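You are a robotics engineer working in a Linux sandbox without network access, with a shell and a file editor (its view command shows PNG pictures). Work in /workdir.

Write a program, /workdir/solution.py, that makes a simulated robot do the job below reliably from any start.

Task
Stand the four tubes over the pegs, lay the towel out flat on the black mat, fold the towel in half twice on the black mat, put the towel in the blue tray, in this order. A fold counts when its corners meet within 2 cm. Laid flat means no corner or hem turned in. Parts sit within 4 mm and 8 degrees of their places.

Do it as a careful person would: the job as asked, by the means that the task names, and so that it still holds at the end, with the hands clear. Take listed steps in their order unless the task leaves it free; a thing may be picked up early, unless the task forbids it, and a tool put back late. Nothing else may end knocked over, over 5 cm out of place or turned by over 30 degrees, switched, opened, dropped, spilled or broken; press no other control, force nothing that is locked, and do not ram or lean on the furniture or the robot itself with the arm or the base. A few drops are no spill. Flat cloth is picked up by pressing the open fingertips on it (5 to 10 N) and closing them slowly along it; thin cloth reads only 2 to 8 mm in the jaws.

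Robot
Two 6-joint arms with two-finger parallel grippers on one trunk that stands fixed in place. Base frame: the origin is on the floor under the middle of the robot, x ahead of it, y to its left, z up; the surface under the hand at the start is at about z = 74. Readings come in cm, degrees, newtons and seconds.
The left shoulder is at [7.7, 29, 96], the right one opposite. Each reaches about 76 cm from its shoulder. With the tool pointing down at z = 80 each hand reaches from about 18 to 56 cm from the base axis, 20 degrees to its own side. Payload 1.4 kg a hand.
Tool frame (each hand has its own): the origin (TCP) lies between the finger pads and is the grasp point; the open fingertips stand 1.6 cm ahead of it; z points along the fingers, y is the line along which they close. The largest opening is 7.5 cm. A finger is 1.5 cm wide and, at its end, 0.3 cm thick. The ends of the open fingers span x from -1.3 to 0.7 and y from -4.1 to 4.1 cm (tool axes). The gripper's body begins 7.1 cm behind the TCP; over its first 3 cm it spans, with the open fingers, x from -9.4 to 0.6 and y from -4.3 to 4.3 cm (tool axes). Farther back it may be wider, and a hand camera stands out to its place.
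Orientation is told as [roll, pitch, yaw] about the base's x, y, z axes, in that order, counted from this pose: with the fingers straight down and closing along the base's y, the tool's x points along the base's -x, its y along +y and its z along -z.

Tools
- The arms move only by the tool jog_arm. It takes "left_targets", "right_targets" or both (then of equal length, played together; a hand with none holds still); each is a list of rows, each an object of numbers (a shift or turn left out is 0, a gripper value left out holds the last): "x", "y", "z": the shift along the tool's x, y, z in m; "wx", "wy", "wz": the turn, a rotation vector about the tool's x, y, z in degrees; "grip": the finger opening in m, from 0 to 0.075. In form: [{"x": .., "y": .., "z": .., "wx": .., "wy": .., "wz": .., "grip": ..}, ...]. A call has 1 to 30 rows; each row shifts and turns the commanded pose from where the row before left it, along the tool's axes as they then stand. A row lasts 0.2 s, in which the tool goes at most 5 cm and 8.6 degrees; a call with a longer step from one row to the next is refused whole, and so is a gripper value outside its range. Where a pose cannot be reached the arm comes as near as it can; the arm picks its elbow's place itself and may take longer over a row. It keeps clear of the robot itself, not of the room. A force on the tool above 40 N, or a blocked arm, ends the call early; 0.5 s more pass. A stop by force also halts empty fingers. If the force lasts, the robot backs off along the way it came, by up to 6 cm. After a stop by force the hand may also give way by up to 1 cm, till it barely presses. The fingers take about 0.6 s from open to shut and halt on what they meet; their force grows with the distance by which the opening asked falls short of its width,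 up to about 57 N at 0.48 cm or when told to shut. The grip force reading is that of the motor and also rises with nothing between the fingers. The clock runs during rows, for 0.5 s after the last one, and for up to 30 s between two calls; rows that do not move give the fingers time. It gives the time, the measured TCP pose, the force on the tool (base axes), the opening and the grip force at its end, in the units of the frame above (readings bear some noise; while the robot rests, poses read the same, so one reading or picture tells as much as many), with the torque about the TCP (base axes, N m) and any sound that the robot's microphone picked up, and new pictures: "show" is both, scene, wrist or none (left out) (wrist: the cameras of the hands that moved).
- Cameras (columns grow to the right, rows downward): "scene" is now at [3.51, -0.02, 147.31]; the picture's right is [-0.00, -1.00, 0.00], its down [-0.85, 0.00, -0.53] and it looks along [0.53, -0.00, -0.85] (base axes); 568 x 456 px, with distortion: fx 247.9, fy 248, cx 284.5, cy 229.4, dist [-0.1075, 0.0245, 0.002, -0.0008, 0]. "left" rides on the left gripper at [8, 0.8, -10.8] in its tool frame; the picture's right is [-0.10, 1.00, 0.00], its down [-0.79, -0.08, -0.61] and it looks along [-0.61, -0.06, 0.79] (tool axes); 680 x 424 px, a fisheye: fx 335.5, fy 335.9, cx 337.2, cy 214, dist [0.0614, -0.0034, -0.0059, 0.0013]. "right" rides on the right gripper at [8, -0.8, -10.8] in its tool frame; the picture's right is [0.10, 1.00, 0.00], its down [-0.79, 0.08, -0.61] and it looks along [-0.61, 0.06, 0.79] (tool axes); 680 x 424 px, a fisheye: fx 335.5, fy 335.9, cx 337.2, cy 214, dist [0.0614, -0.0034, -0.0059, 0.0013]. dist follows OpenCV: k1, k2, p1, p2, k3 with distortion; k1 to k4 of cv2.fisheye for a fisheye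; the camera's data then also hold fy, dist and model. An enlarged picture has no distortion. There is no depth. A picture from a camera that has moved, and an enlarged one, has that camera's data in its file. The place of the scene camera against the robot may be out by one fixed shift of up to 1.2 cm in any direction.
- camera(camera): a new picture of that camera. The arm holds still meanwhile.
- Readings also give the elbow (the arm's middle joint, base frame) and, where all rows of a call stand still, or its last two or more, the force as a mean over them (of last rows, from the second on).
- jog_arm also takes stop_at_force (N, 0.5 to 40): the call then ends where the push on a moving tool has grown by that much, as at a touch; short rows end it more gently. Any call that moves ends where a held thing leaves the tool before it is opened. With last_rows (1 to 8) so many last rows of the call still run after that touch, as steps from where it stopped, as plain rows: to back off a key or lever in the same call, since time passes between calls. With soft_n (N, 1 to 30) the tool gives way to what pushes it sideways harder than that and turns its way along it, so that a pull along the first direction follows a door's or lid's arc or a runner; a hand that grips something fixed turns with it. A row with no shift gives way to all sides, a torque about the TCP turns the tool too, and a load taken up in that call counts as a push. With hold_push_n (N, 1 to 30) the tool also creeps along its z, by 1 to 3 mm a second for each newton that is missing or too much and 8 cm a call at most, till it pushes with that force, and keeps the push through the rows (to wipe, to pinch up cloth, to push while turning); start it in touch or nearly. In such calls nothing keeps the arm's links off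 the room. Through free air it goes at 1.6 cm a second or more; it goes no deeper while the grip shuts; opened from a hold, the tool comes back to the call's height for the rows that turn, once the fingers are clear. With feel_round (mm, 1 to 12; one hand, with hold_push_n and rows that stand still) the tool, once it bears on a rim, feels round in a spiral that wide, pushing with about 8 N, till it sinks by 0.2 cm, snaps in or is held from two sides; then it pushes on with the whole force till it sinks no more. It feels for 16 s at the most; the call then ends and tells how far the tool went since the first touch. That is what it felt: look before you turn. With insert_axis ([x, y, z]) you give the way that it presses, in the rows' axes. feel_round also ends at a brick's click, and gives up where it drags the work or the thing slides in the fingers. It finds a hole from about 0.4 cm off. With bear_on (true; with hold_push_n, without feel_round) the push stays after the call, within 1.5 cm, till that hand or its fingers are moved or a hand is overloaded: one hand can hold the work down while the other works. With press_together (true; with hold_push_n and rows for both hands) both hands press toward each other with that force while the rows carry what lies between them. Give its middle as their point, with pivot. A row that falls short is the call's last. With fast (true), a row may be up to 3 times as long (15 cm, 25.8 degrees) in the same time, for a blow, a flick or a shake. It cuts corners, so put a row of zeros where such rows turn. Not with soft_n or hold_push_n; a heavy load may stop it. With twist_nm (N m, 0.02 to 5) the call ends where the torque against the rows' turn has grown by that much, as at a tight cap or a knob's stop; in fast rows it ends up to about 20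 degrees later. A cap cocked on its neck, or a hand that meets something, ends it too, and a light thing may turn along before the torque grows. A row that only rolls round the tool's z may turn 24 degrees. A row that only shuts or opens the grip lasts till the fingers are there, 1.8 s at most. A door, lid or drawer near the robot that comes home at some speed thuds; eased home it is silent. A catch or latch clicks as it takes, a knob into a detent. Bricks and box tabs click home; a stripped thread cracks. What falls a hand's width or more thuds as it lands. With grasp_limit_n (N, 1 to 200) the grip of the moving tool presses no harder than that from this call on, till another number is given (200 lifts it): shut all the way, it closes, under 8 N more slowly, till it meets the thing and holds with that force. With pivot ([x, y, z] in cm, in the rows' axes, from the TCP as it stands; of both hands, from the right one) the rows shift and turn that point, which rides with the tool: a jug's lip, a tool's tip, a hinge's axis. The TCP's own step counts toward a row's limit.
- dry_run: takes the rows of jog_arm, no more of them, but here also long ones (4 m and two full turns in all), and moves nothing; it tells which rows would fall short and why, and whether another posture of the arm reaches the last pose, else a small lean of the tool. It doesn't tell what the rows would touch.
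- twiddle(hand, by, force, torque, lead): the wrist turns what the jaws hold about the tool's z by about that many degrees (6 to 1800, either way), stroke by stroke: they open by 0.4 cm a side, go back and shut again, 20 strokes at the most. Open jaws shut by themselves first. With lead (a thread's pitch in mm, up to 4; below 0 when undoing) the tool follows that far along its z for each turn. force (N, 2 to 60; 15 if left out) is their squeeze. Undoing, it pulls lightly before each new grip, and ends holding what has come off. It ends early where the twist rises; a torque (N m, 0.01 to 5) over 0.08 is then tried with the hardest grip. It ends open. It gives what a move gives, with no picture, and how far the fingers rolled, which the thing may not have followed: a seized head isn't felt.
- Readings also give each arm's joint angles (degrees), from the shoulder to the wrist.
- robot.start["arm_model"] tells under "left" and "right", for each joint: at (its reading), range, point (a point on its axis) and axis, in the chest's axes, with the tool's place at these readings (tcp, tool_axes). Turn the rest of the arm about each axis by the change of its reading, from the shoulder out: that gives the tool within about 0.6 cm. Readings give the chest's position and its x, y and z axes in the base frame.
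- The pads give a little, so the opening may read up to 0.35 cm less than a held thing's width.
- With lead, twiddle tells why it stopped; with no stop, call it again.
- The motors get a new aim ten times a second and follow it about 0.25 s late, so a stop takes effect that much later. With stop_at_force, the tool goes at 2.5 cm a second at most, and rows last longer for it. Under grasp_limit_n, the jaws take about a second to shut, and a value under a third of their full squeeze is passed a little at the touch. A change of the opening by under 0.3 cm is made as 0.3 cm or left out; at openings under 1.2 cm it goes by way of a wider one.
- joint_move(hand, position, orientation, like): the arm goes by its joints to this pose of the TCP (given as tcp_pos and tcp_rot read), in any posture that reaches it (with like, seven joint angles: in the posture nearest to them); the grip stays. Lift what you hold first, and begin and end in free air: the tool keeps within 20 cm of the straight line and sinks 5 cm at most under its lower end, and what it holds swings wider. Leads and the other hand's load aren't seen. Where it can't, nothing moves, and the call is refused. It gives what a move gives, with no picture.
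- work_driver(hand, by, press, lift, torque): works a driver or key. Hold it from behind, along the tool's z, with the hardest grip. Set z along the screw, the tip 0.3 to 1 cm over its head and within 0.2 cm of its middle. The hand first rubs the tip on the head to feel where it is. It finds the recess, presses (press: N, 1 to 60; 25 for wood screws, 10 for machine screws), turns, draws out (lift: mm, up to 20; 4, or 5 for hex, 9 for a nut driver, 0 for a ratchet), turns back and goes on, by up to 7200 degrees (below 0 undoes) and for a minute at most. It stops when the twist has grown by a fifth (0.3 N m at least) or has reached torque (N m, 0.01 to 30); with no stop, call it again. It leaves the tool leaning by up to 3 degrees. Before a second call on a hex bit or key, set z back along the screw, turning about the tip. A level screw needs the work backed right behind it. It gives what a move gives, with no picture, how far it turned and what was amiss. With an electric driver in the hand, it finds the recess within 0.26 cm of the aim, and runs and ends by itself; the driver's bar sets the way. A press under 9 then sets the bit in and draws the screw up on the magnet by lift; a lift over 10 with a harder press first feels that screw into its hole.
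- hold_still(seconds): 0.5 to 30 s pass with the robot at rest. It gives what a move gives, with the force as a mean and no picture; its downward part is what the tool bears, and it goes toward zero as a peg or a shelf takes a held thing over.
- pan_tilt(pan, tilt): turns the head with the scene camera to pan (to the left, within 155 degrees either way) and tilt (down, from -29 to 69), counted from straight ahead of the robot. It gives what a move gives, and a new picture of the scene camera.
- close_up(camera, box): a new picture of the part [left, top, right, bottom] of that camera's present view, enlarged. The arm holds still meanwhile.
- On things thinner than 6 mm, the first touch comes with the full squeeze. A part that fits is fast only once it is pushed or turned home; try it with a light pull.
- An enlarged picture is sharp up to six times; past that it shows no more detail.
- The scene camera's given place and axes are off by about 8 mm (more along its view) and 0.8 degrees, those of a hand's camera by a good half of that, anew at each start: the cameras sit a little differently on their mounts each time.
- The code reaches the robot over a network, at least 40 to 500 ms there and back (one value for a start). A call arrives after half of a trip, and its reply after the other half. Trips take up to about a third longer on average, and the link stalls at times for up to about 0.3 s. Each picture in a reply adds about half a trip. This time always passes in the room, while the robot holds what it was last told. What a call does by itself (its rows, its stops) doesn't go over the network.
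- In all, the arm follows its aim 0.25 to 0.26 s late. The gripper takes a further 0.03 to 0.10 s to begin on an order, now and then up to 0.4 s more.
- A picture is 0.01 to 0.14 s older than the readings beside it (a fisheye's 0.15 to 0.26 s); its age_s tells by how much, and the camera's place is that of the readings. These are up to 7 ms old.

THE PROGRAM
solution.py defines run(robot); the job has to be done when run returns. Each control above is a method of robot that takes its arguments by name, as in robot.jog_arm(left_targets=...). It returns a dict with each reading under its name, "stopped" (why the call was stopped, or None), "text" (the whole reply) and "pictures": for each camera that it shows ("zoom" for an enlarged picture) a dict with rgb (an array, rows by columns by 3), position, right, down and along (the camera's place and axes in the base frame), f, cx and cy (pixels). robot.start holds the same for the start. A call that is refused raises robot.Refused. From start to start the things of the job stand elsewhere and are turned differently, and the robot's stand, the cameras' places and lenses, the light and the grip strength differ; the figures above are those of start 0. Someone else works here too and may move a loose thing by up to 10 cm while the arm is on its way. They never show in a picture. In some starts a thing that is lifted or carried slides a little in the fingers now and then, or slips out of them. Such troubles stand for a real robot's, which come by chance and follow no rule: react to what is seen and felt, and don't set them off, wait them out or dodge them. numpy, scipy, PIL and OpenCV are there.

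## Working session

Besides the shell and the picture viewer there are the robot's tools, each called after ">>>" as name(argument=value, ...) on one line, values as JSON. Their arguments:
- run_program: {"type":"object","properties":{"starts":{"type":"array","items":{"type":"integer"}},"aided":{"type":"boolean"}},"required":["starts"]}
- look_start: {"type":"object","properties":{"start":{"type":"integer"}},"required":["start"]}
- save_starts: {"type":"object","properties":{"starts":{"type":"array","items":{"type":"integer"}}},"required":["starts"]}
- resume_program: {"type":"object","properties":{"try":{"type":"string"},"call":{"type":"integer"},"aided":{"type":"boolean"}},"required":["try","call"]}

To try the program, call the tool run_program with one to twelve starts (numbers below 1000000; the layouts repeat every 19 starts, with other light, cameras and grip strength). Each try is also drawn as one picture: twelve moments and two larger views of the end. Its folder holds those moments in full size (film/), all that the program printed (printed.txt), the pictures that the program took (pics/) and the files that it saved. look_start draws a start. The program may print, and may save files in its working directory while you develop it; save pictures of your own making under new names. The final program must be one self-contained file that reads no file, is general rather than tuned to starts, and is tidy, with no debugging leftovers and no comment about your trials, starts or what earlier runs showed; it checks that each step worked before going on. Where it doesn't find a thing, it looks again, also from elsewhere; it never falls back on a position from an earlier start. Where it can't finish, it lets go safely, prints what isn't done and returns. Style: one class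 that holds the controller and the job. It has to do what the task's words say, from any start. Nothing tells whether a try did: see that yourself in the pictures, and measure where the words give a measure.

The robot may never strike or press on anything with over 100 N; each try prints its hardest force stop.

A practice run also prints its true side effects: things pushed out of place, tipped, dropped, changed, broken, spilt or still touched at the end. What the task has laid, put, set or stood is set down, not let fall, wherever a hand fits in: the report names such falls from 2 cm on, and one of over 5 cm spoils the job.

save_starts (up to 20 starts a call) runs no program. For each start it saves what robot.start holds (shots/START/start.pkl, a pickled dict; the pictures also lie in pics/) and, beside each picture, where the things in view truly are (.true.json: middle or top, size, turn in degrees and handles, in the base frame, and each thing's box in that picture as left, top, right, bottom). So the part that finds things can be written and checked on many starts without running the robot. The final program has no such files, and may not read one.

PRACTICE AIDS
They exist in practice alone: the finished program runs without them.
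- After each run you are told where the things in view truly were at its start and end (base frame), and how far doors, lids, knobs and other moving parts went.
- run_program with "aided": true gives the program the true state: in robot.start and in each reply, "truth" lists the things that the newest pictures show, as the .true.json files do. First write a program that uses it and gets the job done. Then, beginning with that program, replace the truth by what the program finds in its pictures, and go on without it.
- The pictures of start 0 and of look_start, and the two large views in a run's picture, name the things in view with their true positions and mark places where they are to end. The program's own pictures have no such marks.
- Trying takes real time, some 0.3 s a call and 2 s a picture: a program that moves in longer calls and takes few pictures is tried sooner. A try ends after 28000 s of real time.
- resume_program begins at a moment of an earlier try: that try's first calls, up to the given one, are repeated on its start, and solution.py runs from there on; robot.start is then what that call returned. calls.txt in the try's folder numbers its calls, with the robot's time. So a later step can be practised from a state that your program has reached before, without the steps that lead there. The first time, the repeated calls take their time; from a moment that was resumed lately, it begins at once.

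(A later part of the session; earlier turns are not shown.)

```bash
cd /workdir && cat src/h_cloth.py
```

```text
    # ---------------------------------------------------------- handling the towel

    def hold(self, hand, edge, inward, deep, out, dip=1.5, offs=(0, -10, 10), other=None, edges=None, via=()):
        """How to pinch the cloth at a point of its edge: one fingertip lands that deep inward, the other that far out.

        dip is the tilt that lets both touch, and offs are the turns that the pinch may have.  edges, at a
        corner, are the directions of the edge that is to be stretched between the hands and of the other one.
        via are points to which the fingertips are to go later, without that tilt.
        """
        off, flip, lean = self.every(offs, (90, -90), range(-30, 61, 10))
        heading = self.heading(inward) + off
        inward, plain = self.level(heading), self.axes(heading + flip, lean)
        frames = Rotation.from_rotvec(dip * np.cross(inward, UP), degrees=True).as_matrix() @ plain
        tips = np.r_[edge[:2], MAT_Z + (deep + out) / 2 * np.radians(dip - 1.5)] + (deep - out) / 2 * inward
        cost = 0.3 * np.abs(lean) + 0.4 * np.abs(off) - 12 * self.level(heading + flip) @ self.level(self.bearing(hand, edge))
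        if edges is not None:
            cost += 30 * (frames[..., 0] @ (edges[0] - edges[1]) > 0)
        for point in via:
            cost += 3 * np.maximum(ROOM - self.room(hand, self.at_tip(point, plain)), 0)
        i, room = self.best(hand, [tips, tips + 6 * UP], frames, cost, other)
        tab = None if edges is None else edges @ self.turn(90 * np.cross(inward[i], UP)) @ frames[i]
        return dict(tip=tips[i], frame=frames[i], plain=plain[i], room=room, opening=deep + out, inward=inward[i], tab=tab)

    def corner_hold(self, hand, corner, toward=None, other=None, bite=1.3):
        """How to pinch a corner; toward is the direction of its edge to the other hand, if that is known."""
        edges = corner["edges"]
        spot = corner["tip"] + bite * edges.sum(0)
        if toward is None:
            return self.hold(hand, spot, edges.sum(0), 1.3, bite + 1.4, offs=range(-45, 46, 15), other=other)
        edges = edges[np.argsort(-edges @ toward)]
        offs = np.arange(0, 91, 15) * np.cross(edges[1], edges[0])[2]
        return self.hold(hand, spot, edges[1], 1.3, bite + 1.4, offs=offs, other=other, edges=edges)

    def press(self, holds, force):
        """Set the open fingertips down and press them on."""
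        def above(height):
            return {hand: self.at_tip(hold["tip"] + height * UP, hold["frame"]) for hand, hold in holds.items()}

        self.sweep(above(6), grip=max(hold["opening"] for hold in holds.values()))
        self.glide({hand: [pose] for hand, pose in above(1.4).items()}, step=2.5)
        self.settle(*holds, within=0.25, tries=3)
        self.glide({hand: [pose] for hand, pose in above(0).items()}, step=0.7)
        self.follow({hand: [self.goal[hand]] for hand in holds}, forces=dict.fromkeys(holds, -force * UP))

    def pinch(self, holds, force=10.0):
        """Press the open fingertips down and close them slowly along the cloth."""
        self.press(holds, force)
        openings = np.r_[np.arange(max(hold["opening"] for hold in holds.values()) - 0.33, 0.8, -0.33), 0, 0]
        try:
            self.send({hand: [self.sent[hand]] * len(openings) for hand in holds}, dict.fromkeys(holds, openings))
        except Blocked:  # cloth that shifts between the closing fingers is taken for lost
            self.grip(dict.fromkeys(holds, 0))
        self.tabs.update({hand: hold["tab"] for hand, hold in holds.items()})

    def slide(self, holds, ways, openings, force, push):
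        """Press the fingers on and slide them along short ways (hand: vector) while they go through the openings.

        push is the first guess of the force that this takes; it is corrected by how far they get, and they
        press harder if they come off the cloth.
        """
        self.press(holds, force)
        along = {hand: self.unit(way * [1, 1, 0]) for hand, way in ways.items()}
        tips = {hand: hold["tip"] + (self.tip(hand) - hold["tip"]) @ along[hand] * along[hand] for hand, hold in holds.items()}
        touch = {hand: self.tip(hand)[2] - tips[hand][2] for hand in holds}
        pushes, presses = dict.fromkeys(holds, push), dict.fromkeys(holds, force)
        for opening in openings:
            tips = {hand: tip + ways[hand] / len(openings) for hand, tip in tips.items()}
            paths = {hand: [self.joints_for(hand, self.at_tip(tips[hand], hold["frame"]))] for hand, hold in holds.items()}
            forces = {hand: pushes[hand] * along[hand] - presses[hand] * UP for hand in holds}
            try:
                self.follow(paths, dict.fromkeys(holds, opening), forces=forces)
            except Blocked:  # cloth that shifts between the fingers is taken for lost
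                self.follow(paths, dict.fromkeys(holds, opening), forces=forces)
            for hand in holds:
                short = tips[hand] - self.tip(hand)
                pushes[hand] = np.clip(pushes[hand] + 3 * short @ along[hand], -force, 2 * force)
                presses[hand] = min(presses[hand] + 4 * max(-short[2] - touch[hand] - 0.2, 0), 2 * force)
        self.follow({hand: [self.joints_for(hand, self.at_tip(self.tip(hand), hold["frame"]))] for hand, hold in holds.items()})

    def gather(self, holds, force=5.0):
        """Pinch an edge without shifting the cloth: the inner finger stays put, and the outer one sweeps the edge up."""
        opening = max(hold["opening"] for hold in holds.values())
        self.slide(holds, {hand: (opening - 0.6) / 2 * hold["inward"] for hand, hold in holds.items()},
                   np.r_[np.linspace(opening, 0.6, int(2 * opening))[1:-1], 0], force, 0.55 * force)
        self.tabs.update({hand: hold["tab"] for hand, hold in holds.items()})

    def smooth(self, strokes, reach, dip=3.5, force=5.0):
        """Hold the cloth down with one finger and stroke it flat with the other (hand: spot and direction)."""
        holds = {hand: self.hold(hand, spot, -out, 0, 0.6, -dip, offs=(0, -15, 15)) for hand, (spot, out) in strokes.items()}
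        for hand, hold in holds.items():
            hold["tip"][2] = strokes[hand][0][2]
        self.slide(holds, {hand: (reach - 0.6) / 2 * (np.radians(dip) * UP - hold["inward"]) for hand, hold in holds.items()},
                   np.linspace(0.6, reach, int(reach) + 1)[1:], force, 0.3 * force)
        self.rise(*holds)

    def drag(self, shifts, force=4.0):
        """Shift the uppermost layer of cloth with a fingertip (hand: spot and shift), and park.

        The cloth follows only in part, so the fingertip goes farther.
        """
        holds = {hand: self.hold(hand, spot, shift, 0.3, 0.3, offs=range(-90, 91, 15)) for hand, (spot, shift) in shifts.items()}
        for hand, hold in holds.items():
            hold["tip"][2] = shifts[hand][0][2]
        ways = {hand: shift * min(1.4, 3 / self.length(shift)) for hand, (_, shift) in shifts.items()}
        self.slide(holds, ways, [0.6] * 4, force, 0.5 * force)
        self.rise(*holds)
        self.park(*holds)

    def pat(self, hems):
        """Press hems flat (hand: a point of the hem and the direction out over it)."""
        holds = {hand: self.hold(hand, point, -out, 1.4, -0.4, offs=(0, -15, 15)) for hand, (point, out) in hems.items()}
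        self.press(holds, 8)
        self.rise(*holds)

    def rise(self, *hands):
        """Take the fingers straight up off the cloth."""
        self.glide({hand: [(self.aim(hand)[0] + height * UP, self.aim(hand)[1]) for height in (0.5, 1.5, 5)] for hand in hands}, 2)

    def smooth_corners(self, corners, height):
        """Stroke near corners (hand: where the tip belongs) out along their diagonals, and park."""
        outward = {hand: self.unit(SIDE[hand] * LEFT - AHEAD) for hand in corners}
        self.smooth({hand: (tip - 4.6 * outward[hand] + height * UP, outward[hand]) for hand, tip in corners.items()}, 4.6)
        self.pat({hand: (tip - 0.2 * outward[hand], outward[hand]) for hand, tip in corners.items()})
        self.park(*corners)

    def lift(self, holds, height=2.0):
        """Lift what was pinched a little; True if all hands then hold cloth."""
        self.glide({hand: [self.at_tip(self.tip(hand) + height * UP, hold["frame"])] for hand, hold in holds.items()}, step=1.5)
        return all(map(self.holding, holds))

    def holding(self, hand):
        return hand in self.tabs and 0.05 < self.now[hand + "_width"] < 2.4

    def lead_tips(self, ways, step=3.5, berth=ROOM):
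        """Lead fingertips through points with axes near to wanted ones (hand: list of both)."""
        poses = {hand: [self.aim(hand)] for hand in ways}
        for stage in zip(*ways.values()):
            at = {hand: self.at_tip(tip, poses[hand][-1][1]) for hand, (tip, _) in zip(ways, stage)}
            for hand, (tip, frame) in zip(ways, stage):
                at[hand] = self.easy(hand, tip, frame, poses[hand][-1], at.get(OTHER[hand]), berth)
                poses[hand].append(at[hand])
        self.glide({hand: poses[hand][1:] for hand in ways}, step)

    def let_go(self, outward, low=0.4, fall=0.3):
        """Open the fingers a little and stroke the pinched edges flat, outward (hand: direction), and park.

        The strokes end that low, and begin by fall higher.
        """
        self.grip(dict.fromkeys(outward, 1.5))
        ways = {}
        for hand, out in outward.items():
            start, frame = np.r_[self.tip(hand)[:2], MAT_Z], self.aim(hand)[1]
            strokes = ((0.4, low + fall), (1.5, low + 0.7 * fall), (2.5, low + 0.2 * fall), (3.7, low), (4, 3.5))
            ways[hand] = [(start + far * out + height * UP, frame) for far, height in strokes]
        self.lead_tips(ways, step=1.4)
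        self.shed(*outward)

    def shed(self, *hands):
        """Open the fingers wide and raise them, pointing down, so that no cloth stays on them; then park."""
        ways = {}
        for hand in hands:
            self.tabs.pop(hand, None)
            frame = self.aim(hand)[1]
            upright = Rotation.align_vectors([-UP], [frame[:, 2]])[0].as_matrix() @ frame
            ways[hand] = [(np.r_[np.clip(self.tip(hand)[:2], [29, -99], [54, 99]), MAT_Z + 15], upright)]
        self.grip(dict.fromkeys(hands, 4.5))
        self.lead_tips(ways)
        self.park(*hands)

    def put_down(self):
        """After a mishap: lower what is still held onto the mat, let go of it and park."""
        for hand in sorted(HANDS, key=self.holding):
            if self.holding(hand) and self.tip(hand)[2] > MAT_Z + 4:
                with contextlib.suppress(Blocked):
                    self.carry({held: [[*self.mat[:2], MAT_Z + 2.5] + 12 * SIDE[held] * LEFT]
                                for held in filter(self.holding, HANDS)}, 0)
            for _ in range(3):
                with contextlib.suppress(Blocked):
                    if self.holding(hand) or self.tip(hand)[2] < MAT_Z + 12:
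                        self.grip({hand: 3})
                        self.rise(hand)
                        self.shed(hand)
                    else:
                        self.tabs.pop(hand, None)
                        self.park(hand)
                    break

    # --------------------------------------------------------- spreading the towel

    def carry(self, ways, tilts, yaw=0.0, step=3.5):
        """Lead the fingertips through points (hand: list), the cloth leaving the jaws tilted that far toward a yaw."""
        def axes(hand, tilt):
            tab = self.tabs[hand]
            if tab is None:
                tab = np.array([[0, -SIDE[hand] * 0.87, 0.5], [0, SIDE[hand] * 0.5, 0.87]])
            sheet = np.array([-SIDE[hand] * LEFT, -UP]) @ (self.about(2, yaw) @ self.about(1, -tilt)).T
            return Rotation.align_vectors(sheet, tab)[0].as_matrix()

        self.lead_tips({hand: [(tip, axes(hand, tilt)) for tip, tilt in zip(tips, np.broadcast_to(tilts, len(tips)))]
                        for hand, tips in ways.items()}, step, 2 * ROOM)

    def span(self):
        return self.length(self.tip("left") - self.tip("right"))

    def abreast(self, middles, width, yaw=0.0):
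        """Ways for both hands, that far apart, about a way of the middle between them."""
        return {hand: np.array(middles) + SIDE[hand] * width / 2 * self.level(yaw + 90) for hand in HANDS}

    def home(self):
        """Where the middle of the spread towel belongs: on the mat, and in good reach."""
        return np.array([np.clip(43, self.mat[0] - 4, self.mat[0] + 3.5), np.clip(3.5, self.mat[1] - 1, self.mat[1] + 2), MAT_Z])

    def hang(self):
        """Lift the cloth that both hands hold clear of the mat and stretch it; gives the length between them."""
        width = np.clip(self.span() - 3, 17, 27)
        top = np.array([52, self.home()[1], MAT_Z + TOWEL[0] + 4])
        self.carry({hand: [self.tip(hand) + 14 * UP, way[0]] for hand, way in self.abreast([top], width).items()}, (0, 20))
        while width - self.span() < 1.2 and width < 44 and all(map(self.holding, HANDS)):
            width += 2
            self.carry(self.abreast([top], width), 20, step=1)
        return self.span()

    def lay(self, width):
        """Fling the cloth that hangs from both hands onto the mat, toward the robot, and let go.

        Held by a short edge it is laid askew, which brings a long edge into reach.
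        """
        near, depth, yaw = self.home() + (2.2 - TOWEL[1] / 2 - self.drift) * AHEAD, TOWEL[1], 0
        if width < 27:
            near, depth, yaw = np.array([34, self.mat[1] - 6, MAT_Z]), TOWEL[0] - 2, 25
        away = self.level(yaw)
        self.carry(self.abreast([near + (depth + 3) * away + (depth + 4) * UP], width, yaw), 20, yaw)
        self.call("hold_still", seconds=0.5)
        way = near + np.outer([0.9, 0.62, 0.32, 0.05], (depth + 3) * away) + np.outer([1.03, 0.75, 0.38, 0.11], depth * UP)
        self.carry(self.abreast(way, width, yaw), 30, yaw, FLING)
        self.carry(self.abreast([near + 1.5 * UP], width, yaw), 40, yaw, 1.5)
        self.let_go({hand: self.level(yaw + 180 - 30 * SIDE[hand]) for hand in HANDS}, fall=0.1)

    def trail(self, hand):
        """Let the cloth hang from one hand, fling it onto the mat toward that hand's side, and let go."""
        way = np.array([[0, -12, 38], [0, -9, 35], [0, 0, 26], [0, 10, 16], [0, 16, 7], [0, 18, 2]]) * [1, SIDE[hand], 1]
        way = way + [min(self.mat[0] + 2, 45), self.mat[1], MAT_Z]
        self.tabs[hand] = None
        self.carry({hand: [np.r_[self.tip(hand)[:2], way[0, 2] - 6], way[0]]}, 30)
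        self.call("hold_still", seconds=0.5)
        self.carry({hand: way[1:-1]}, 30, step=FLING)
        self.carry({hand: way[-1:]}, 10, step=1.5)
        self.let_go({hand: SIDE[hand] * LEFT}, low=1.0)

    def fetch_towel(self):
        """Grip the heaped towel wherever it lies, deeper till the fingers hold some of it, and trail it onto the mat."""
        heap = self.find_heap()
        hand = "left" if heap[1] > 0 else "right"
        for _ in range(2):
            spot = np.r_[np.maximum(heap[:2] + [-2, 0] + self.dice.uniform(-2, 2, 2), [26, -99]), TABLE_Z + 0.8]
            heading, lean = self.every(self.bearing(hand, spot) + np.array([0, -20, 20]), range(0, 61, 10))
            frames = self.axes(heading, lean)
            frame = frames[self.best(hand, [spot, spot + 10 * UP], frames, 0.3 * lean + 0.1 * np.abs(heading - heading[0]))[0]]
            self.sweep({hand: self.at_tip(spot + 7 * UP - 7 * frame[:, 2], frame)}, grip=7.5)
            seen = self.heap_in(self.look(hand))
            if seen is None or self.length(seen - heap) < 5:
                break
            heap = seen
        self.tabs[hand] = None
        for height in (1.6, 0.7):
            self.move(hand, *(self.at_tip(spot + above * UP, frame) for above in (6, height + 2.5)), step=2, grip=2.5)
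            self.settle(hand)
            self.move(hand, self.at_tip(spot + height * UP, frame), step=1.5)
            self.grip({hand: 0})
            if self.now[hand + "_width"] > 0.13:
                break
        else:
            self.pinch({hand: dict(tip=spot - 0.3 * UP, frame=frame, opening=4, tab=None)}, 8)
        self.move(hand, self.at_tip(spot + 11 * UP, frame))
        if not self.holding(hand):
            raise Blocked("the fingers got no hold of the towel")
        self.trail(hand)

    def pair(self, plan, bite, stalls):
        """Holds for both hands at the two tips that promise most: best the ends of a long edge.

        The more often laying anew has led no further (stalls), the more it counts that they are true corners.
        """
        pairs = []
        for left, right in itertools.permutations(self.tips(plan), 2):
            apart, toward = self.length(right["tip"] - left["tip"]), self.unit(right["tip"] - left["tip"])
            edge = min((left["edges"] @ toward).max(), (-right["edges"] @ toward).max()) > 0.87
            long = TOWEL[0] - 5 < apart < TOWEL[0] + 1.5
            cost = ((left["doubt"] + right["doubt"] + self.dice.uniform(0, 1)) * (1 + 0.7 * stalls) - 2 * edge - long * (1 + 3 * edge)
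                    + 0.3 * max(22 - apart, 0) + toward[1] - 0.03 * (left["tip"][0] + right["tip"][0]))
            if apart > 15 and toward[1] < 0.3:
                pairs.append((cost, left, right, toward if edge else None))
        for _, left, right, toward in sorted(pairs, key=lambda pair: pair[0]):
            first = self.corner_hold("left", left, toward, bite=bite)
            second = self.corner_hold("right", right, None if toward is None else -toward,
                                      self.at_tip(first["tip"], first["frame"]), bite)
            if min(first["room"], second["room"]) > 0.5:
                return {"left": first, "right": second}
        return {}

    def single(self, plan, bite):
        """A hold for one hand at the surest of the tips that are in reach."""
        for tip in self.tips(plan):
            hand = "left" if tip["tip"][1] > -3 else "right"
            hold = self.corner_hold(hand, tip, bite=bite)
            if hold["room"] > 0.5:
                return {hand: hold}
        return {}

    def lay_anew(self, plan, misses, stalls):
        """Pick the towel up by two tips, or else by one, and lay it down again; False if the fingers missed it.

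        misses tells how often in a row that has happened, and stalls how often it has led no further.
        """
        holds, bite = {}, 1.3 + 0.4 * (misses % 3)
        if plan["area"] > 150 and misses < 4:
            holds = stalls < STALLS and self.pair(plan, bite, stalls) or self.single(plan, bite)
        if not holds:
            self.fetch_towel()
            return True
        self.pinch(holds)
        if not self.lift(holds) and (misses < 2 or not any(map(self.holding, HANDS))):
            self.let_go({hand: -hold["inward"] for hand, hold in holds.items()}, low=0.6)
            return False
        width = self.hang() if all(map(self.holding, HANDS)) else None
        if all(map(self.holding, HANDS)):
            self.lay(width - 0.3)
            return True
        for hand in filter(self.holding, HANDS):
            if OTHER[hand] in holds:
                self.tabs.pop(OTHER[hand])
                self.grip({OTHER[hand]: 3.5})
                self.rise(OTHER[hand])
                self.park(OTHER[hand])
            self.trail(hand)
            return True
        raise Blocked("the towel slipped out of the fingers")

    def spread_towel(self):
        """Lay the towel anew, and stroke its curled corners out, till it is seen to lie flat on the mat."""
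        misses = stalls = largest = 0
        for passes in itertools.takewhile(lambda _: self.haste() < 1.25, itertools.count()):
            try:
                self.see_tubes()
                plan = self.see_towel()
                towel, leeway = passes and self.spread(plan), min(max(passes / PASSES, self.haste() - 0.4), 1)
                if towel and not misses:
                    self.drift = np.clip(self.drift + 0.5 * (towel["corners"][:, 0].mean() - self.home()[0]), -1.5, 1.5)
                    curled = {hand: tip for hand, tip, missing in zip(HANDS, towel["corners"], towel["missing"])
                              if missing > 0.6 and tip[0] > NEAREST - 1}
                    if curled:
                        self.smooth_corners(curled, 0)
                        plan = self.see_towel()
                        towel = self.spread(plan)
                if towel and self.well_placed(towel, leeway) and self.lies_flat(towel, leeway):
                    return towel
                stalls = stalls + 1 if plan["area"] < min(1.05 * largest, 0.95 * AREA) and stalls < STALLS else 0
                largest = largest if stalls else plan["area"]
                misses = 0 if self.lay_anew(plan, misses, stalls) else misses + 1
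            except Blocked as trouble:
                print("while spreading the towel:", trouble)
                self.put_down()
                misses += 1
        raise Unfinished("the towel would not lie flat")
```

```bash
cd /workdir && cat src/a_head.py src/g_cloth_see.py
```

```text
"""Stand four tubes over the pegs, spread the towel, fold it twice and put it in the tray.

Lengths are in cm and angles in degrees.  A pose is (position, 3 x 3 axes) of a hand's TCP.
"""
import contextlib
import itertools

import cv2
import numpy as np
from scipy import ndimage
from scipy.optimize import least_squares
from scipy.spatial.transform import Rotation

STEPS = ("stand the tubes over the pegs", "lay the towel out flat", "fold it twice", "put it in the tray")
HANDS = ("left", "right")
OTHER = {"left": "right", "right": "left"}
SIDE = {"left": 1, "right": -1}
AHEAD, LEFT, UP = np.eye(3)
SIDES = np.array([-AHEAD, AHEAD, LEFT, -LEFT])  # of the spread towel: near, far, left, right
CORNERS = np.array([[0, 2], [0, 3], [1, 2], [1, 3]])  # the sides that meet in each
FINGERS_DOWN = np.diag([-1.0, 1.0, -1.0])

# The arm, with the joints in the order: yaw, shoulder, elbow, wrist pitch, wrist side, roll.
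ARM_BASE = {"left": np.array([6.0, 30.0, 96.0]), "right": np.array([6.0, -30.0, 96.0])}
SHOULDER, UPPER_ARM, FOREARM, WRIST, HAND = 2.0, 26.4, (24.5, 6.0), 7.4, np.array([4.4, 0, 16.63])
LINKS = (([0, 0, 0], 2, 1, 0), ([SHOULDER, 0, 0], 1, 1, 0), ([0, 0, UPPER_ARM], 1, 1, 90),  # offset, axis, sign, zero
         ([FOREARM[0], 0, FOREARM[1]], 1, 1, 90), ([0, 0, -WRIST], 0, 1, 0), ([0, 0, 0], 2, -1, 0))
JOINT_LOW = np.array([-140.0, -75.0, 29.0, -88.0, -88.0, -118.0])  # a straighter elbow wobbles
JOINT_HIGH = np.array([140.0, 118.0, 175.0, 88.0, 88.0, 118.0])
FRICTION = np.array([0.35, 1.3, 0.9, 0.75, 0.9, 0.8])  # how far a moving joint trails its aim
SAG = np.array([0.0, 0.2, 0.0, 0.1, 0.0, 0.0])
LAG = np.array([0.0, 0.0, 0.0, 0.7, 0.5, 0.5])  # in rows: the wrist follows later than the arm
STIFFNESS = np.array([80.0, 80.0, 80.0, 10.0, 10.0, 10.0])  # N m / rad
ROW_NAMES, ROW_LIMITS = ("x", "y", "z", "wx", "wy", "wz"), np.array([0.0495, 8.5])
FINGERTIP = np.array([0.0, 0.0, 1.6])
# The robot's shape: balls that hold hand, forearm and upper arm, points on the hand's body and
# camera (both in the tool's axes), and the rounded front edge (x, z, radius) of its plate.
HAND_BALLS = np.array([[0, 0, 0], [-4.4, 0, -9], [8, 0, -10.8], [-4.4, 0, -17]])
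BALL_SIZES = np.r_[3.5, 7.7, 3.5, 6.5, [6.0] * 3, 8.0, [3.0] * 7]
HAND_SKIN = np.array([*itertools.product((-9.4, -6, -2.7, 0.6), (-4.3, -1.4, 1.4, 4.3), (-7.1,)),
                      *itertools.product((-9.4, 0.6), (-4.3, -1.4, 1.4, 4.3), (-10, -13)),
                      *itertools.product((6, 10), (-2.5, 0, 2.5), (-12.6, -9))])
FINGER_SKIN = np.array([[x, side * (3 - z / 4), z] for side in (1, -1) for z in (1.6, -0.5, -2.5, -4.5, -6.5)
                        for x in (0.5, min(z, 0) - 1)])
PLATE_EDGE = (14.1, 82.3, 3.5)
PLATE_TOP = np.array([[15, 15, 86], [15, -15, 86], [7, -15, 86], [7, 15, 86]])
ROOM = 2.0  # what is wanted round the arm
# What the hand hides of its own camera's picture, and how unsure the calibrated figures are.
OWN_HAND = np.array([[60, 424], [85, 310], [165, 200], [235, 148], [280, 148], [275, 315],
                     [395, 315], [395, 148], [450, 148], [520, 200], [600, 310], [620, 424]])
ARM_DOUBT = np.r_[2, 2, 2, 3, 3, 3, 0.5, 0.5, 1.2, 1.2, 1.2, 0.3, 0.3, 0.3, 0.3, 0.3, 0.5, 0.4, 0.4, 0.4]
SCENE_DOUBT = np.r_[1.0, 1.0, 1.2, 0.8, 0.8, 0.8]
# Postures over the mat for calibrating: ahead, outward, height; heading inward, lean, tip inward.
CALIBRATION = ((-19, 18, 20, -20, 10, 30), (-7, 12, 11, -20, -30, 10), (-5, 1, 11, -30, -20, 10),
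               (-8, 6, 11, -50, 20, 30), (6, 7, 11, 0, 20, 0), (-16, -2, 20, 30, 10, 0),
               (3, 17, 14, 110, 20, -10), (-17, 16, 14, 70, -20, -10))

TABLE_Z, MAT_Z = 74.0, 74.3
BASE_Z = 75.45  # of the drainer
TUBE = np.array([[0, 1.33], [6.25, 1.33], [6.5, 1.13]])  # rings: height, radius
PEG = np.array([[0, 0.85], [3.2, 0.85], [3.6, 0.45]])
PEG_SPACING = 6.0
PEG_BIAS = 0.2  # how much farther off than the held tube a peg seems to the hand's camera
CELL = 0.1  # of plan views
GREY = 60.0  # pictures are balanced so that dark grey has this value
TOWEL = (33.5, 25.5)  # length and width
AREA = TOWEL[0] * TOWEL[1]
HEM = (1.1, 3.6)  # how far the outermost red stripes may be from the towel's edges
CHECK = 5.0  # from stripe to stripe
TRAY, TRAY_FLOOR, TRAY_RIM = np.array([11.0, 9.0]), 74.4, 76.2  # half its length and width, and its heights
NEAREST, FARTHEST = 27.0, 57.8  # where the hands can work on the towel
FLING = 14.0  # cm a row: so fast that the cloth's free edge trails behind
PATIENCE = 3000.0  # seconds, after which a folded towel is taken as it is
PASSES, STALLS = 30, 4  # after how many layings the towel is judged most mildly, and how many may bring no gain
# The ways of the two folds: the part of the way, the height as a share of the way, and the part of the last tilt.
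ARCH = ((0.1, 0.15, -0.3), (0.3, 0.34, 0), (0.5, 0.4, 0.35), (0.73, 0.27, 0.85), (0.91, 0.11, 1), (1, 0, 1))
PEEL = ((0.07, 0.08, 0), (0.17, 0.12, 0.1), (0.33, 0.14, 0.4), (0.85, 0.14, 1), (1, 0.12, 1), (1, 0, 1))
SHORT = (1.4, 3.3)  # how far short of the near edge the left and the right hand set the far edge down
# Where the first fold is to leave the upper left and right corners, so that all four meet in the second:
# beyond the lower ones, and to their right.  And how far the two right corners creep in the second fold.
OVERLAP = np.array([[-0.7, 0.6], [0.4, 0.3]])
CREEP = np.array([[-0.1, 0.15, 0], [-0.3, -0.4, 0]])
RIM_WAY = ((-17, 6), (-3, 6), (5.3, 4.8), (7.3, 1.3))  # of the folded towel's fold: along the tray, and the height


class Unfinished(Exception):
    """A step could not be done."""


class Amiss(Unfinished):
    """A step did not come out right, but may be tried anew."""


class Blocked(Amiss):
    """A hand met something, lost what it held, or could not go where it was sent."""


class Job:
    """The controller and the job."""

    def __init__(self, robot):
        self.robot = robot
        self.now = dict(robot.start)
        self.began = self.now["t"]
        self.done = 0  # of the STEPS
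        self.doubt = None  # about the result
        self.arm_error = {hand: np.zeros(len(ARM_DOUBT)) for hand in HANDS}
        self.scene_error = np.zeros(6)
        self.gains = {}
        self.sightings = []
        self.mat = None  # x, y, yaw, half depth, half width
        self.wall = self.rims = np.inf  # the y of the wall, and that beyond which the tray and the tub stand
        self.obstacles = []  # upright cylinders: x, y, radius, top
        self.sent, self.goal, self.lead = {}, {}, {}
        self.tube = None  # foot and axis, in the tool's axes, of the tube that is held
        self.tabs = {}  # how the cloth lies in each hand that holds it
        self.drift = 0.0  # how much farther ahead than it was meant to the towel tends to land
        self.dice = np.random.default_rng(0)  # so that a step is not tried twice in the very same way
        turns = np.stack(self.every(*[np.arange(-96, 97, 12)] * 3), -1)
        self.nudges = Rotation.from_rotvec(turns[self.length(turns) < 100], degrees=True).as_matrix()

    # ------------------------------------------------------------ seeing the towel

    def plan_view(self, view, middle, half, z=MAT_Z):
        """A picture laid onto the level z as seen from above: rows along x, columns along y."""
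        x, y = (middle[i] + np.arange(-half[i], half[i], CELL) for i in (0, 1))
        grid = np.stack([*np.meshgrid(x, y, indexing="ij"), np.full((len(x), len(y)), z)], -1)
        rgb = cv2.remap(view["rgb"], self.project(view, grid).astype(np.float32), None, cv2.INTER_CUBIC)
        return rgb, grid

    def cloth(self, rgb, dark):
        """Where a picture in which the mat is that dark shows the towel's white or red, and how red it is."""
        light, over_red, over_blue = self.tints(rgb, 0.8)
        pale = (light > 1.8 * dark) & (over_red + over_blue < 0.22) & (over_blue > -0.2) & (over_red < 0.12)
        red = (over_red < -0.15) & (over_blue < 0.25) & (light * np.exp(-over_red) > 1.4 * dark)
        cloth = ndimage.binary_fill_holes(ndimage.binary_closing(ndimage.binary_opening(pale | red), iterations=2))
        white = np.percentile(-over_red[cloth], 30) if cloth.any() else 0
        return cloth, np.where(cloth, -over_red - white, 0)

    @staticmethod
    def sample(plan, image, points):
        """The values that an image of a plan view has at points."""
        cells = (np.asarray(points)[..., :2] - plan["grid"][0, 0, :2]) / CELL
        return ndimage.map_coordinates(image, np.moveaxis(cells, -1, 0), order=1, output=float, cval=-9)

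    def towel_plan(self, view, middle, half, z, dark=None):
        """The towel, lying at about the height z, as seen from above; dark is the mat's brightness, if it is not in view."""
        rgb, grid = self.plan_view(view, middle, half, z)
        cloth, red = self.cloth(rgb, dark or np.percentile(rgb[50:-50, 50:-50, 1], 20) + 4)
        for x, y, *_ in self.obstacles:
            cloth &= self.length(grid[..., :2] - [x, y]) > 5.5
        cloth = self.largest(cloth)
        inside = CELL * (ndimage.distance_transform_edt(cloth) - ndimage.distance_transform_edt(~cloth))
        plan = dict(rgb=rgb, grid=grid, cloth=cloth, red=red * cloth, inside=inside, area=cloth.sum() * CELL ** 2)
        return dict(plan, crossings=self.crossings(plan))

    def crossings(self, plan):
        """The crossings of the red stripes: each one's point and the directions of its two stripes."""
        red = ndimage.gaussian_filter(plan["red"], 0.15 / CELL)
        peaks = (red == ndimage.maximum_filter(red, round(1.5 / CELL))) & (red > 0.45)
        headings = np.arange(0, 180, 3)
        arms = np.r_[-1.5:-0.6:0.2, 0.7:1.6:0.2][:, None, None] * self.level(headings)
        square = np.abs(np.abs(headings[:, None] - headings) - 90)
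        found = []
        for point in plan["grid"][peaks]:
            stripe = np.minimum(self.sample(plan, plan["red"], point + arms), 0.3).mean(0)
            pair = np.argmax(np.where(square < 35, stripe[:, None] + stripe - 2e-5 * square ** 2, -1))
            found.append((point, self.level(headings[list(divmod(pair, len(headings)))])))
        return found

    def hems(self, plan, point, directions):
        """How far the cloth goes on from a point in some directions; 9 where that is more than a check."""
        steps = np.arange(0, CHECK, 0.05)
        outside = self.sample(plan, plan["inside"], point + steps[:, None, None] * directions) < 0
        return np.where(outside.any(0), steps[outside.argmax(0)], 9)

    def corners(self, plan):
        """The towel's corners that lie open on the mat, told from the ends of folds by their stripes.

        Each has its tip, the directions of its two edges, a doubt, and how much of the tip is missing.
        """
        found = []
        for (point, stripes), signs in itertools.product(plan["crossings"], itertools.product((1, -1), repeat=2)):
            edges = stripes * np.array(signs)[:, None]
            hems = self.hems(plan, point, -edges)
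            tip = point - hems @ edges
            rim = self.sample(plan, plan["inside"], tip + np.arange(1, 6)[:, None, None] * edges)
            missing = -self.sample(plan, plan["inside"], [tip])[0]
            doubt = (3 * np.abs(hems - np.clip(hems, *HEM)).sum() + 2 * max(3.6 - hems.sum(), 0)
                     + 2 * abs(edges[0] @ edges[1]) + 3 * np.minimum(np.abs(rim), 1).mean() + max(missing, 0))
            if doubt < 3:
                found.append(dict(tip=tip, edges=edges, doubt=doubt, missing=missing))
        found.sort(key=lambda corner: corner["doubt"])
        return [corner for i, corner in enumerate(found)
                if all(self.length(corner["tip"] - better["tip"]) > 2 for better in found[:i])]

    def margins(self, plan):
        """How far the outermost stripes of the spread towel are from its SIDES."""
        hems = np.array([self.hems(plan, point, SIDES) for point, _ in plan["crossings"]]).reshape(-1, 4)
        return np.array([np.median(side[side < HEM[1] + 0.6]) if (side < HEM[1] + 0.6).any() else 0 for side in hems.T])

    def top_corner(self, plan, outward, margins):
        """Where a corner of the uppermost layer would lie if it were pressed flat, and how much of that was seen.

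        outward are the directions out over its two edges, and margins those of these edges.  Each of the
        four crossings that are nearest to the corner tells where it is.
        """
        checks, weights = np.array([[0, 0], [1, 0], [0, 1], [1, 1]]), np.array([0.55, 0.18, 0.18, 0.09])
        tips = []
        for point, stripes in plan["crossings"]:
            along = outward @ stripes.T
            ways = self.unit((stripes * np.sign(along)[..., None])[[0, 1], np.abs(along).argmax(1)] + outward)
            tips.append(point * [1, 1, 0] + MAT_Z * UP + (margins + CHECK * checks - 0.1) @ ways)
        tips, weights = np.reshape(tips, (-1, 3)), np.tile(weights, len(tips))
        votes = weights * (self.length(tips[:, None] - tips) < 1.6)
        seen = votes.sum(1)
        tips = votes @ tips / seen[:, None]
        likely = ((votes > 0).sum(1) > 1) & (self.sample(plan, plan["inside"], tips) > np.where(seen > 0.5, -2.3, -1.8))
        if not likely.any():
            return np.full(3, np.nan), 0
        best = np.argmax(np.where(likely, tips @ outward.sum(0) + 2.5 * seen, -np.inf))
        return tips[best], seen[best]

    def top_checks(self, plan, outward, margins):
        """How unevenly the two by three crossings of the twice folded towel's uppermost layer lie, and these crossings.

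        They are counted from its free corner; crossings of lower layers lie too far from the folds.
        """
        points, fits = np.reshape([point for point, _ in plan["crossings"]], (-1, 3)), [(9, None)]
        for first in points:
            checks, misses = np.tile(first, (2, 3, 1)), []
            for row, column in list(np.ndindex(2, 3))[1:]:
                before, way = (checks[row, column - 1], outward[1]) if column else (first, outward[0])
                guess = before - (CHECK - 0.2) * way
                checks[row, column] = point = points[self.length(points - guess).argmin()]
                misses.append(abs(self.length(point - before) - CHECK) + 0.3 * self.length(point - guess))
            folds = np.percentile(plan["grid"][plan["cloth"]] @ outward.T, 3, axis=0)
            size = checks.mean((0, 1)) @ outward.T - folds + [CHECK / 2, CHECK] + margins + 1
            fits.append((np.mean(misses) + 0.3 * self.length(size - np.flip(TOWEL) / 2), checks))
        return min(fits, key=lambda fit: fit[0])

    def hem_seen(self, plan, point, ways, margin):
        """How far the uppermost layer goes on from a crossing along the first of two ways, till its shadow begins."""
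        steps = np.arange(0.3, margin + 0.6, 0.05)
        lines = point + steps[:, None, None] * ways[0] + np.arange(-2, 0.5, 0.1)[:, None] * ways[1]
        light = np.log(self.sample(plan, plan["rgb"][..., 0], lines).clip(1))
        fall = -np.median(ndimage.gaussian_filter1d(light, 1.5, axis=0, order=1), axis=1)
        shadow = (fall > 0.014) & (steps > 0.6)
        return min(steps[shadow.argmax()] + 0.1, margin) if shadow.any() else margin

    def packet(self, plan, outward, margins):
        """The free corners of the twice folded towel: the uppermost one, then those that stick out; and its unevenness."""
        uneven, checks = self.top_checks(plan, outward, margins)
        if checks is None:
            return np.full((3, 3), np.nan), uneven
        ways = self.unit(self.unit(checks[0, 0] - [checks[1, 0], checks[0, 1]]) + 0.3 * outward)
        tucked = max(margins[0] - self.hem_seen(plan, checks[0, 0], ways, margins[0]) - 0.3, 0)
        tip = checks[0, 0] + (margins + [-0.05 - 2.2 * tucked, 0.25]) @ ways
        filled = np.where(plan["cloth"], ndimage.gaussian_filter(plan["cloth"].astype(float), 0.5 / CELL), 1)
        pointed = plan["grid"][(filled == ndimage.minimum_filter(filled, 9)) & (filled < 0.385)]
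        return np.array([tip, self.farthest(plan, outward.sum(0))["tip"], *pointed[self.length(pointed - tip) < 5]]), uneven

    def farthest(self, plan, direction):
        """The towel's farthest point in a direction, told like a corner."""
        points = plan["grid"][plan["cloth"]]
        tip = points[np.argmax(points @ direction)]
        inward = self.heading(points[self.length(points - tip) < 3.5].mean(0) - tip)
        return dict(tip=tip, edges=self.level(inward + np.array([45, -45])), doubt=4, missing=0)

    def tips(self, plan):
        """The open corners, and the other points that stick out, but for those that lie near the tray."""
        found = list(plan["corners"])
        for direction in self.level(np.arange(0, 360, 45)):
            tip = self.farthest(plan, direction)
            if all(self.length(tip["tip"] - known["tip"]) > 4 for known in found):
                found.append(tip)
        return [tip for tip in found if tip["tip"][1] < self.rims - 0.5]

    def see_towel(self, z=MAT_Z + 0.3):
        """A new look at the mat and the table beyond it: their plan view, with the towel's open corners."""
        middle, half = self.mat[:2] + [3, 0], self.mat[3:] + [6, 2.5]
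        view = self.close_look(self.overview, [*middle, z] + np.stack(self.every((-1, 1), (-1, 1), [0]), -1) * [*half, 0])
        plan = self.towel_plan(view, middle, half, z)
        return dict(plan, corners=self.corners(plan))

    def spread(self, plan):
        """If the towel lies open and square to the mat: its CORNERS, how much of each tip is missing, and its margins."""
        if plan["area"] < 0.95 * AREA:
            return None
        margins = self.margins(plan)
        corners = np.array([self.top_corner(plan, SIDES[sides], margins[sides])[0] for sides in CORNERS])
        sides = np.r_[corners[::2, 1] - corners[1::2, 1] - TOWEL[0], corners[2:, 0] - corners[:2, 0] - TOWEL[1]]
        if not np.all(np.abs(sides) < 1.5):
            return None
        return dict(corners=corners, missing=-self.sample(plan, plan["inside"], corners), margins=margins, area=plan["area"])

    def well_placed(self, towel, leeway):
        """Whether the open towel lies on the mat and in reach.

        It is a little out of square, and should lean to the right: the second fold takes that back.
        """
        corners = towel["corners"]
        off_mat = np.abs((corners[:, :2] - self.mat[:2]) @ self.about(2, self.mat[2])[:2, :2]) - self.mat[3:]
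        lean = (corners[2:] - corners[:2]).mean(0) @ self.unit((corners[::2] - corners[1::2]).sum(0))
        in_reach = NEAREST - leeway < corners[:, 0].min() and corners[:, 0].max() < FARTHEST + 2 * leeway
        return off_mat.max() < leeway - 0.1 and in_reach and lean < 0.2 + leeway ** 2

    def lies_flat(self, towel, leeway):
        """Whether no corner or hem of the open towel is turned in."""
        allowed = np.repeat([0.85 + 0.5 * leeway, 0.65 + 0.5 * leeway ** 2], 2)
        return np.all(towel["missing"] < allowed) and towel["area"] > (0.98 - 0.01 * leeway) * AREA

    def heap_in(self, view):
        """The middle of the heaped towel, known by its red stripes; None if a picture does not show it."""
        rgb, grid = self.plan_view(view, self.mat[:2] + [5, 13], (24, 37), TABLE_Z + 2.5)
        stripes = ndimage.binary_opening(self.cloth(rgb, GREY)[1] > 0.1) & (grid[..., 1] < self.wall)
        patch = self.largest(ndimage.distance_transform_edt(~stripes) < 2.5 / CELL) & stripes
        return np.percentile(grid[patch], (2, 98), axis=0).mean(0) if patch.sum() * CELL ** 2 > 12 else None

    def find_heap(self):
        """Look for the towel all over the table, with the left arm out of the way in one way after another."""
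        table = np.stack(self.every(self.mat[0] + np.array([-20, 30]), self.mat[1] + np.array([-25, 50]), [TABLE_Z]), -1)
        for shift in ([0, 4, 10], [8, -30, 6], [0, 0, 0]):
            heap = self.heap_in(self.close_look(self.overview, table))
            if heap is not None:
                return heap
            self.sweep({"left": (self.parked("left")[0] + shift, self.parked("left")[1])})
        raise Unfinished("the towel was not found")

    def fit_tray(self, view):
        """The middle of the tray's floor and the direction of its length; None if too little of its blue is seen."""
        rgb, grid = (image[::3, ::3] for image in self.plan_view(view, (45, self.mat[1] + 5), (35, 55), TRAY_RIM))
        signs = (self.tints(rgb)[2] < -0.25).astype(np.float32) - self.table_and_grey(rgb)[0]
        patch, fits = np.stack(np.meshgrid(*[np.arange(-18, 18.1, 3 * CELL)] * 2, indexing="ij"), -1), []
        for heading in range(0, 180, 2):
            out = (np.abs(patch @ self.about(2, heading)[:2, :2]) - TRAY - 0.3).max(-1)
            score = cv2.filter2D(signs, -1, np.where(out < 0, 1.0, -1.0 * (out < 1.5)), borderType=cv2.BORDER_CONSTANT)
            fits.append((score.max() * (3 * CELL) ** 2, heading, grid.reshape(-1, 3)[score.argmax()]))
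        score, heading, middle = max(fits, key=lambda fit: fit[0])
        return (np.r_[middle[:2], TRAY_FLOOR], self.level(heading)) if score > 150 else None

    def find_tray(self):
        """Look for the tray from the head, then from the left hand, till it is seen."""
        tray = self.fit_tray(self.look("scene"))
        for x in (30, 42):
            if tray is None:
                self.sweep({"left": (np.array([x, self.mat[1] + 25, TABLE_Z + 24]), self.axes())}, grip=7.5)
                self.call("hold_still", seconds=0.5)
                tray = self.fit_tray(self.look("left")) or self.fit_tray(self.look("scene"))
        if tray is None:
            raise Unfinished("the tray was not found")
        return tray
```

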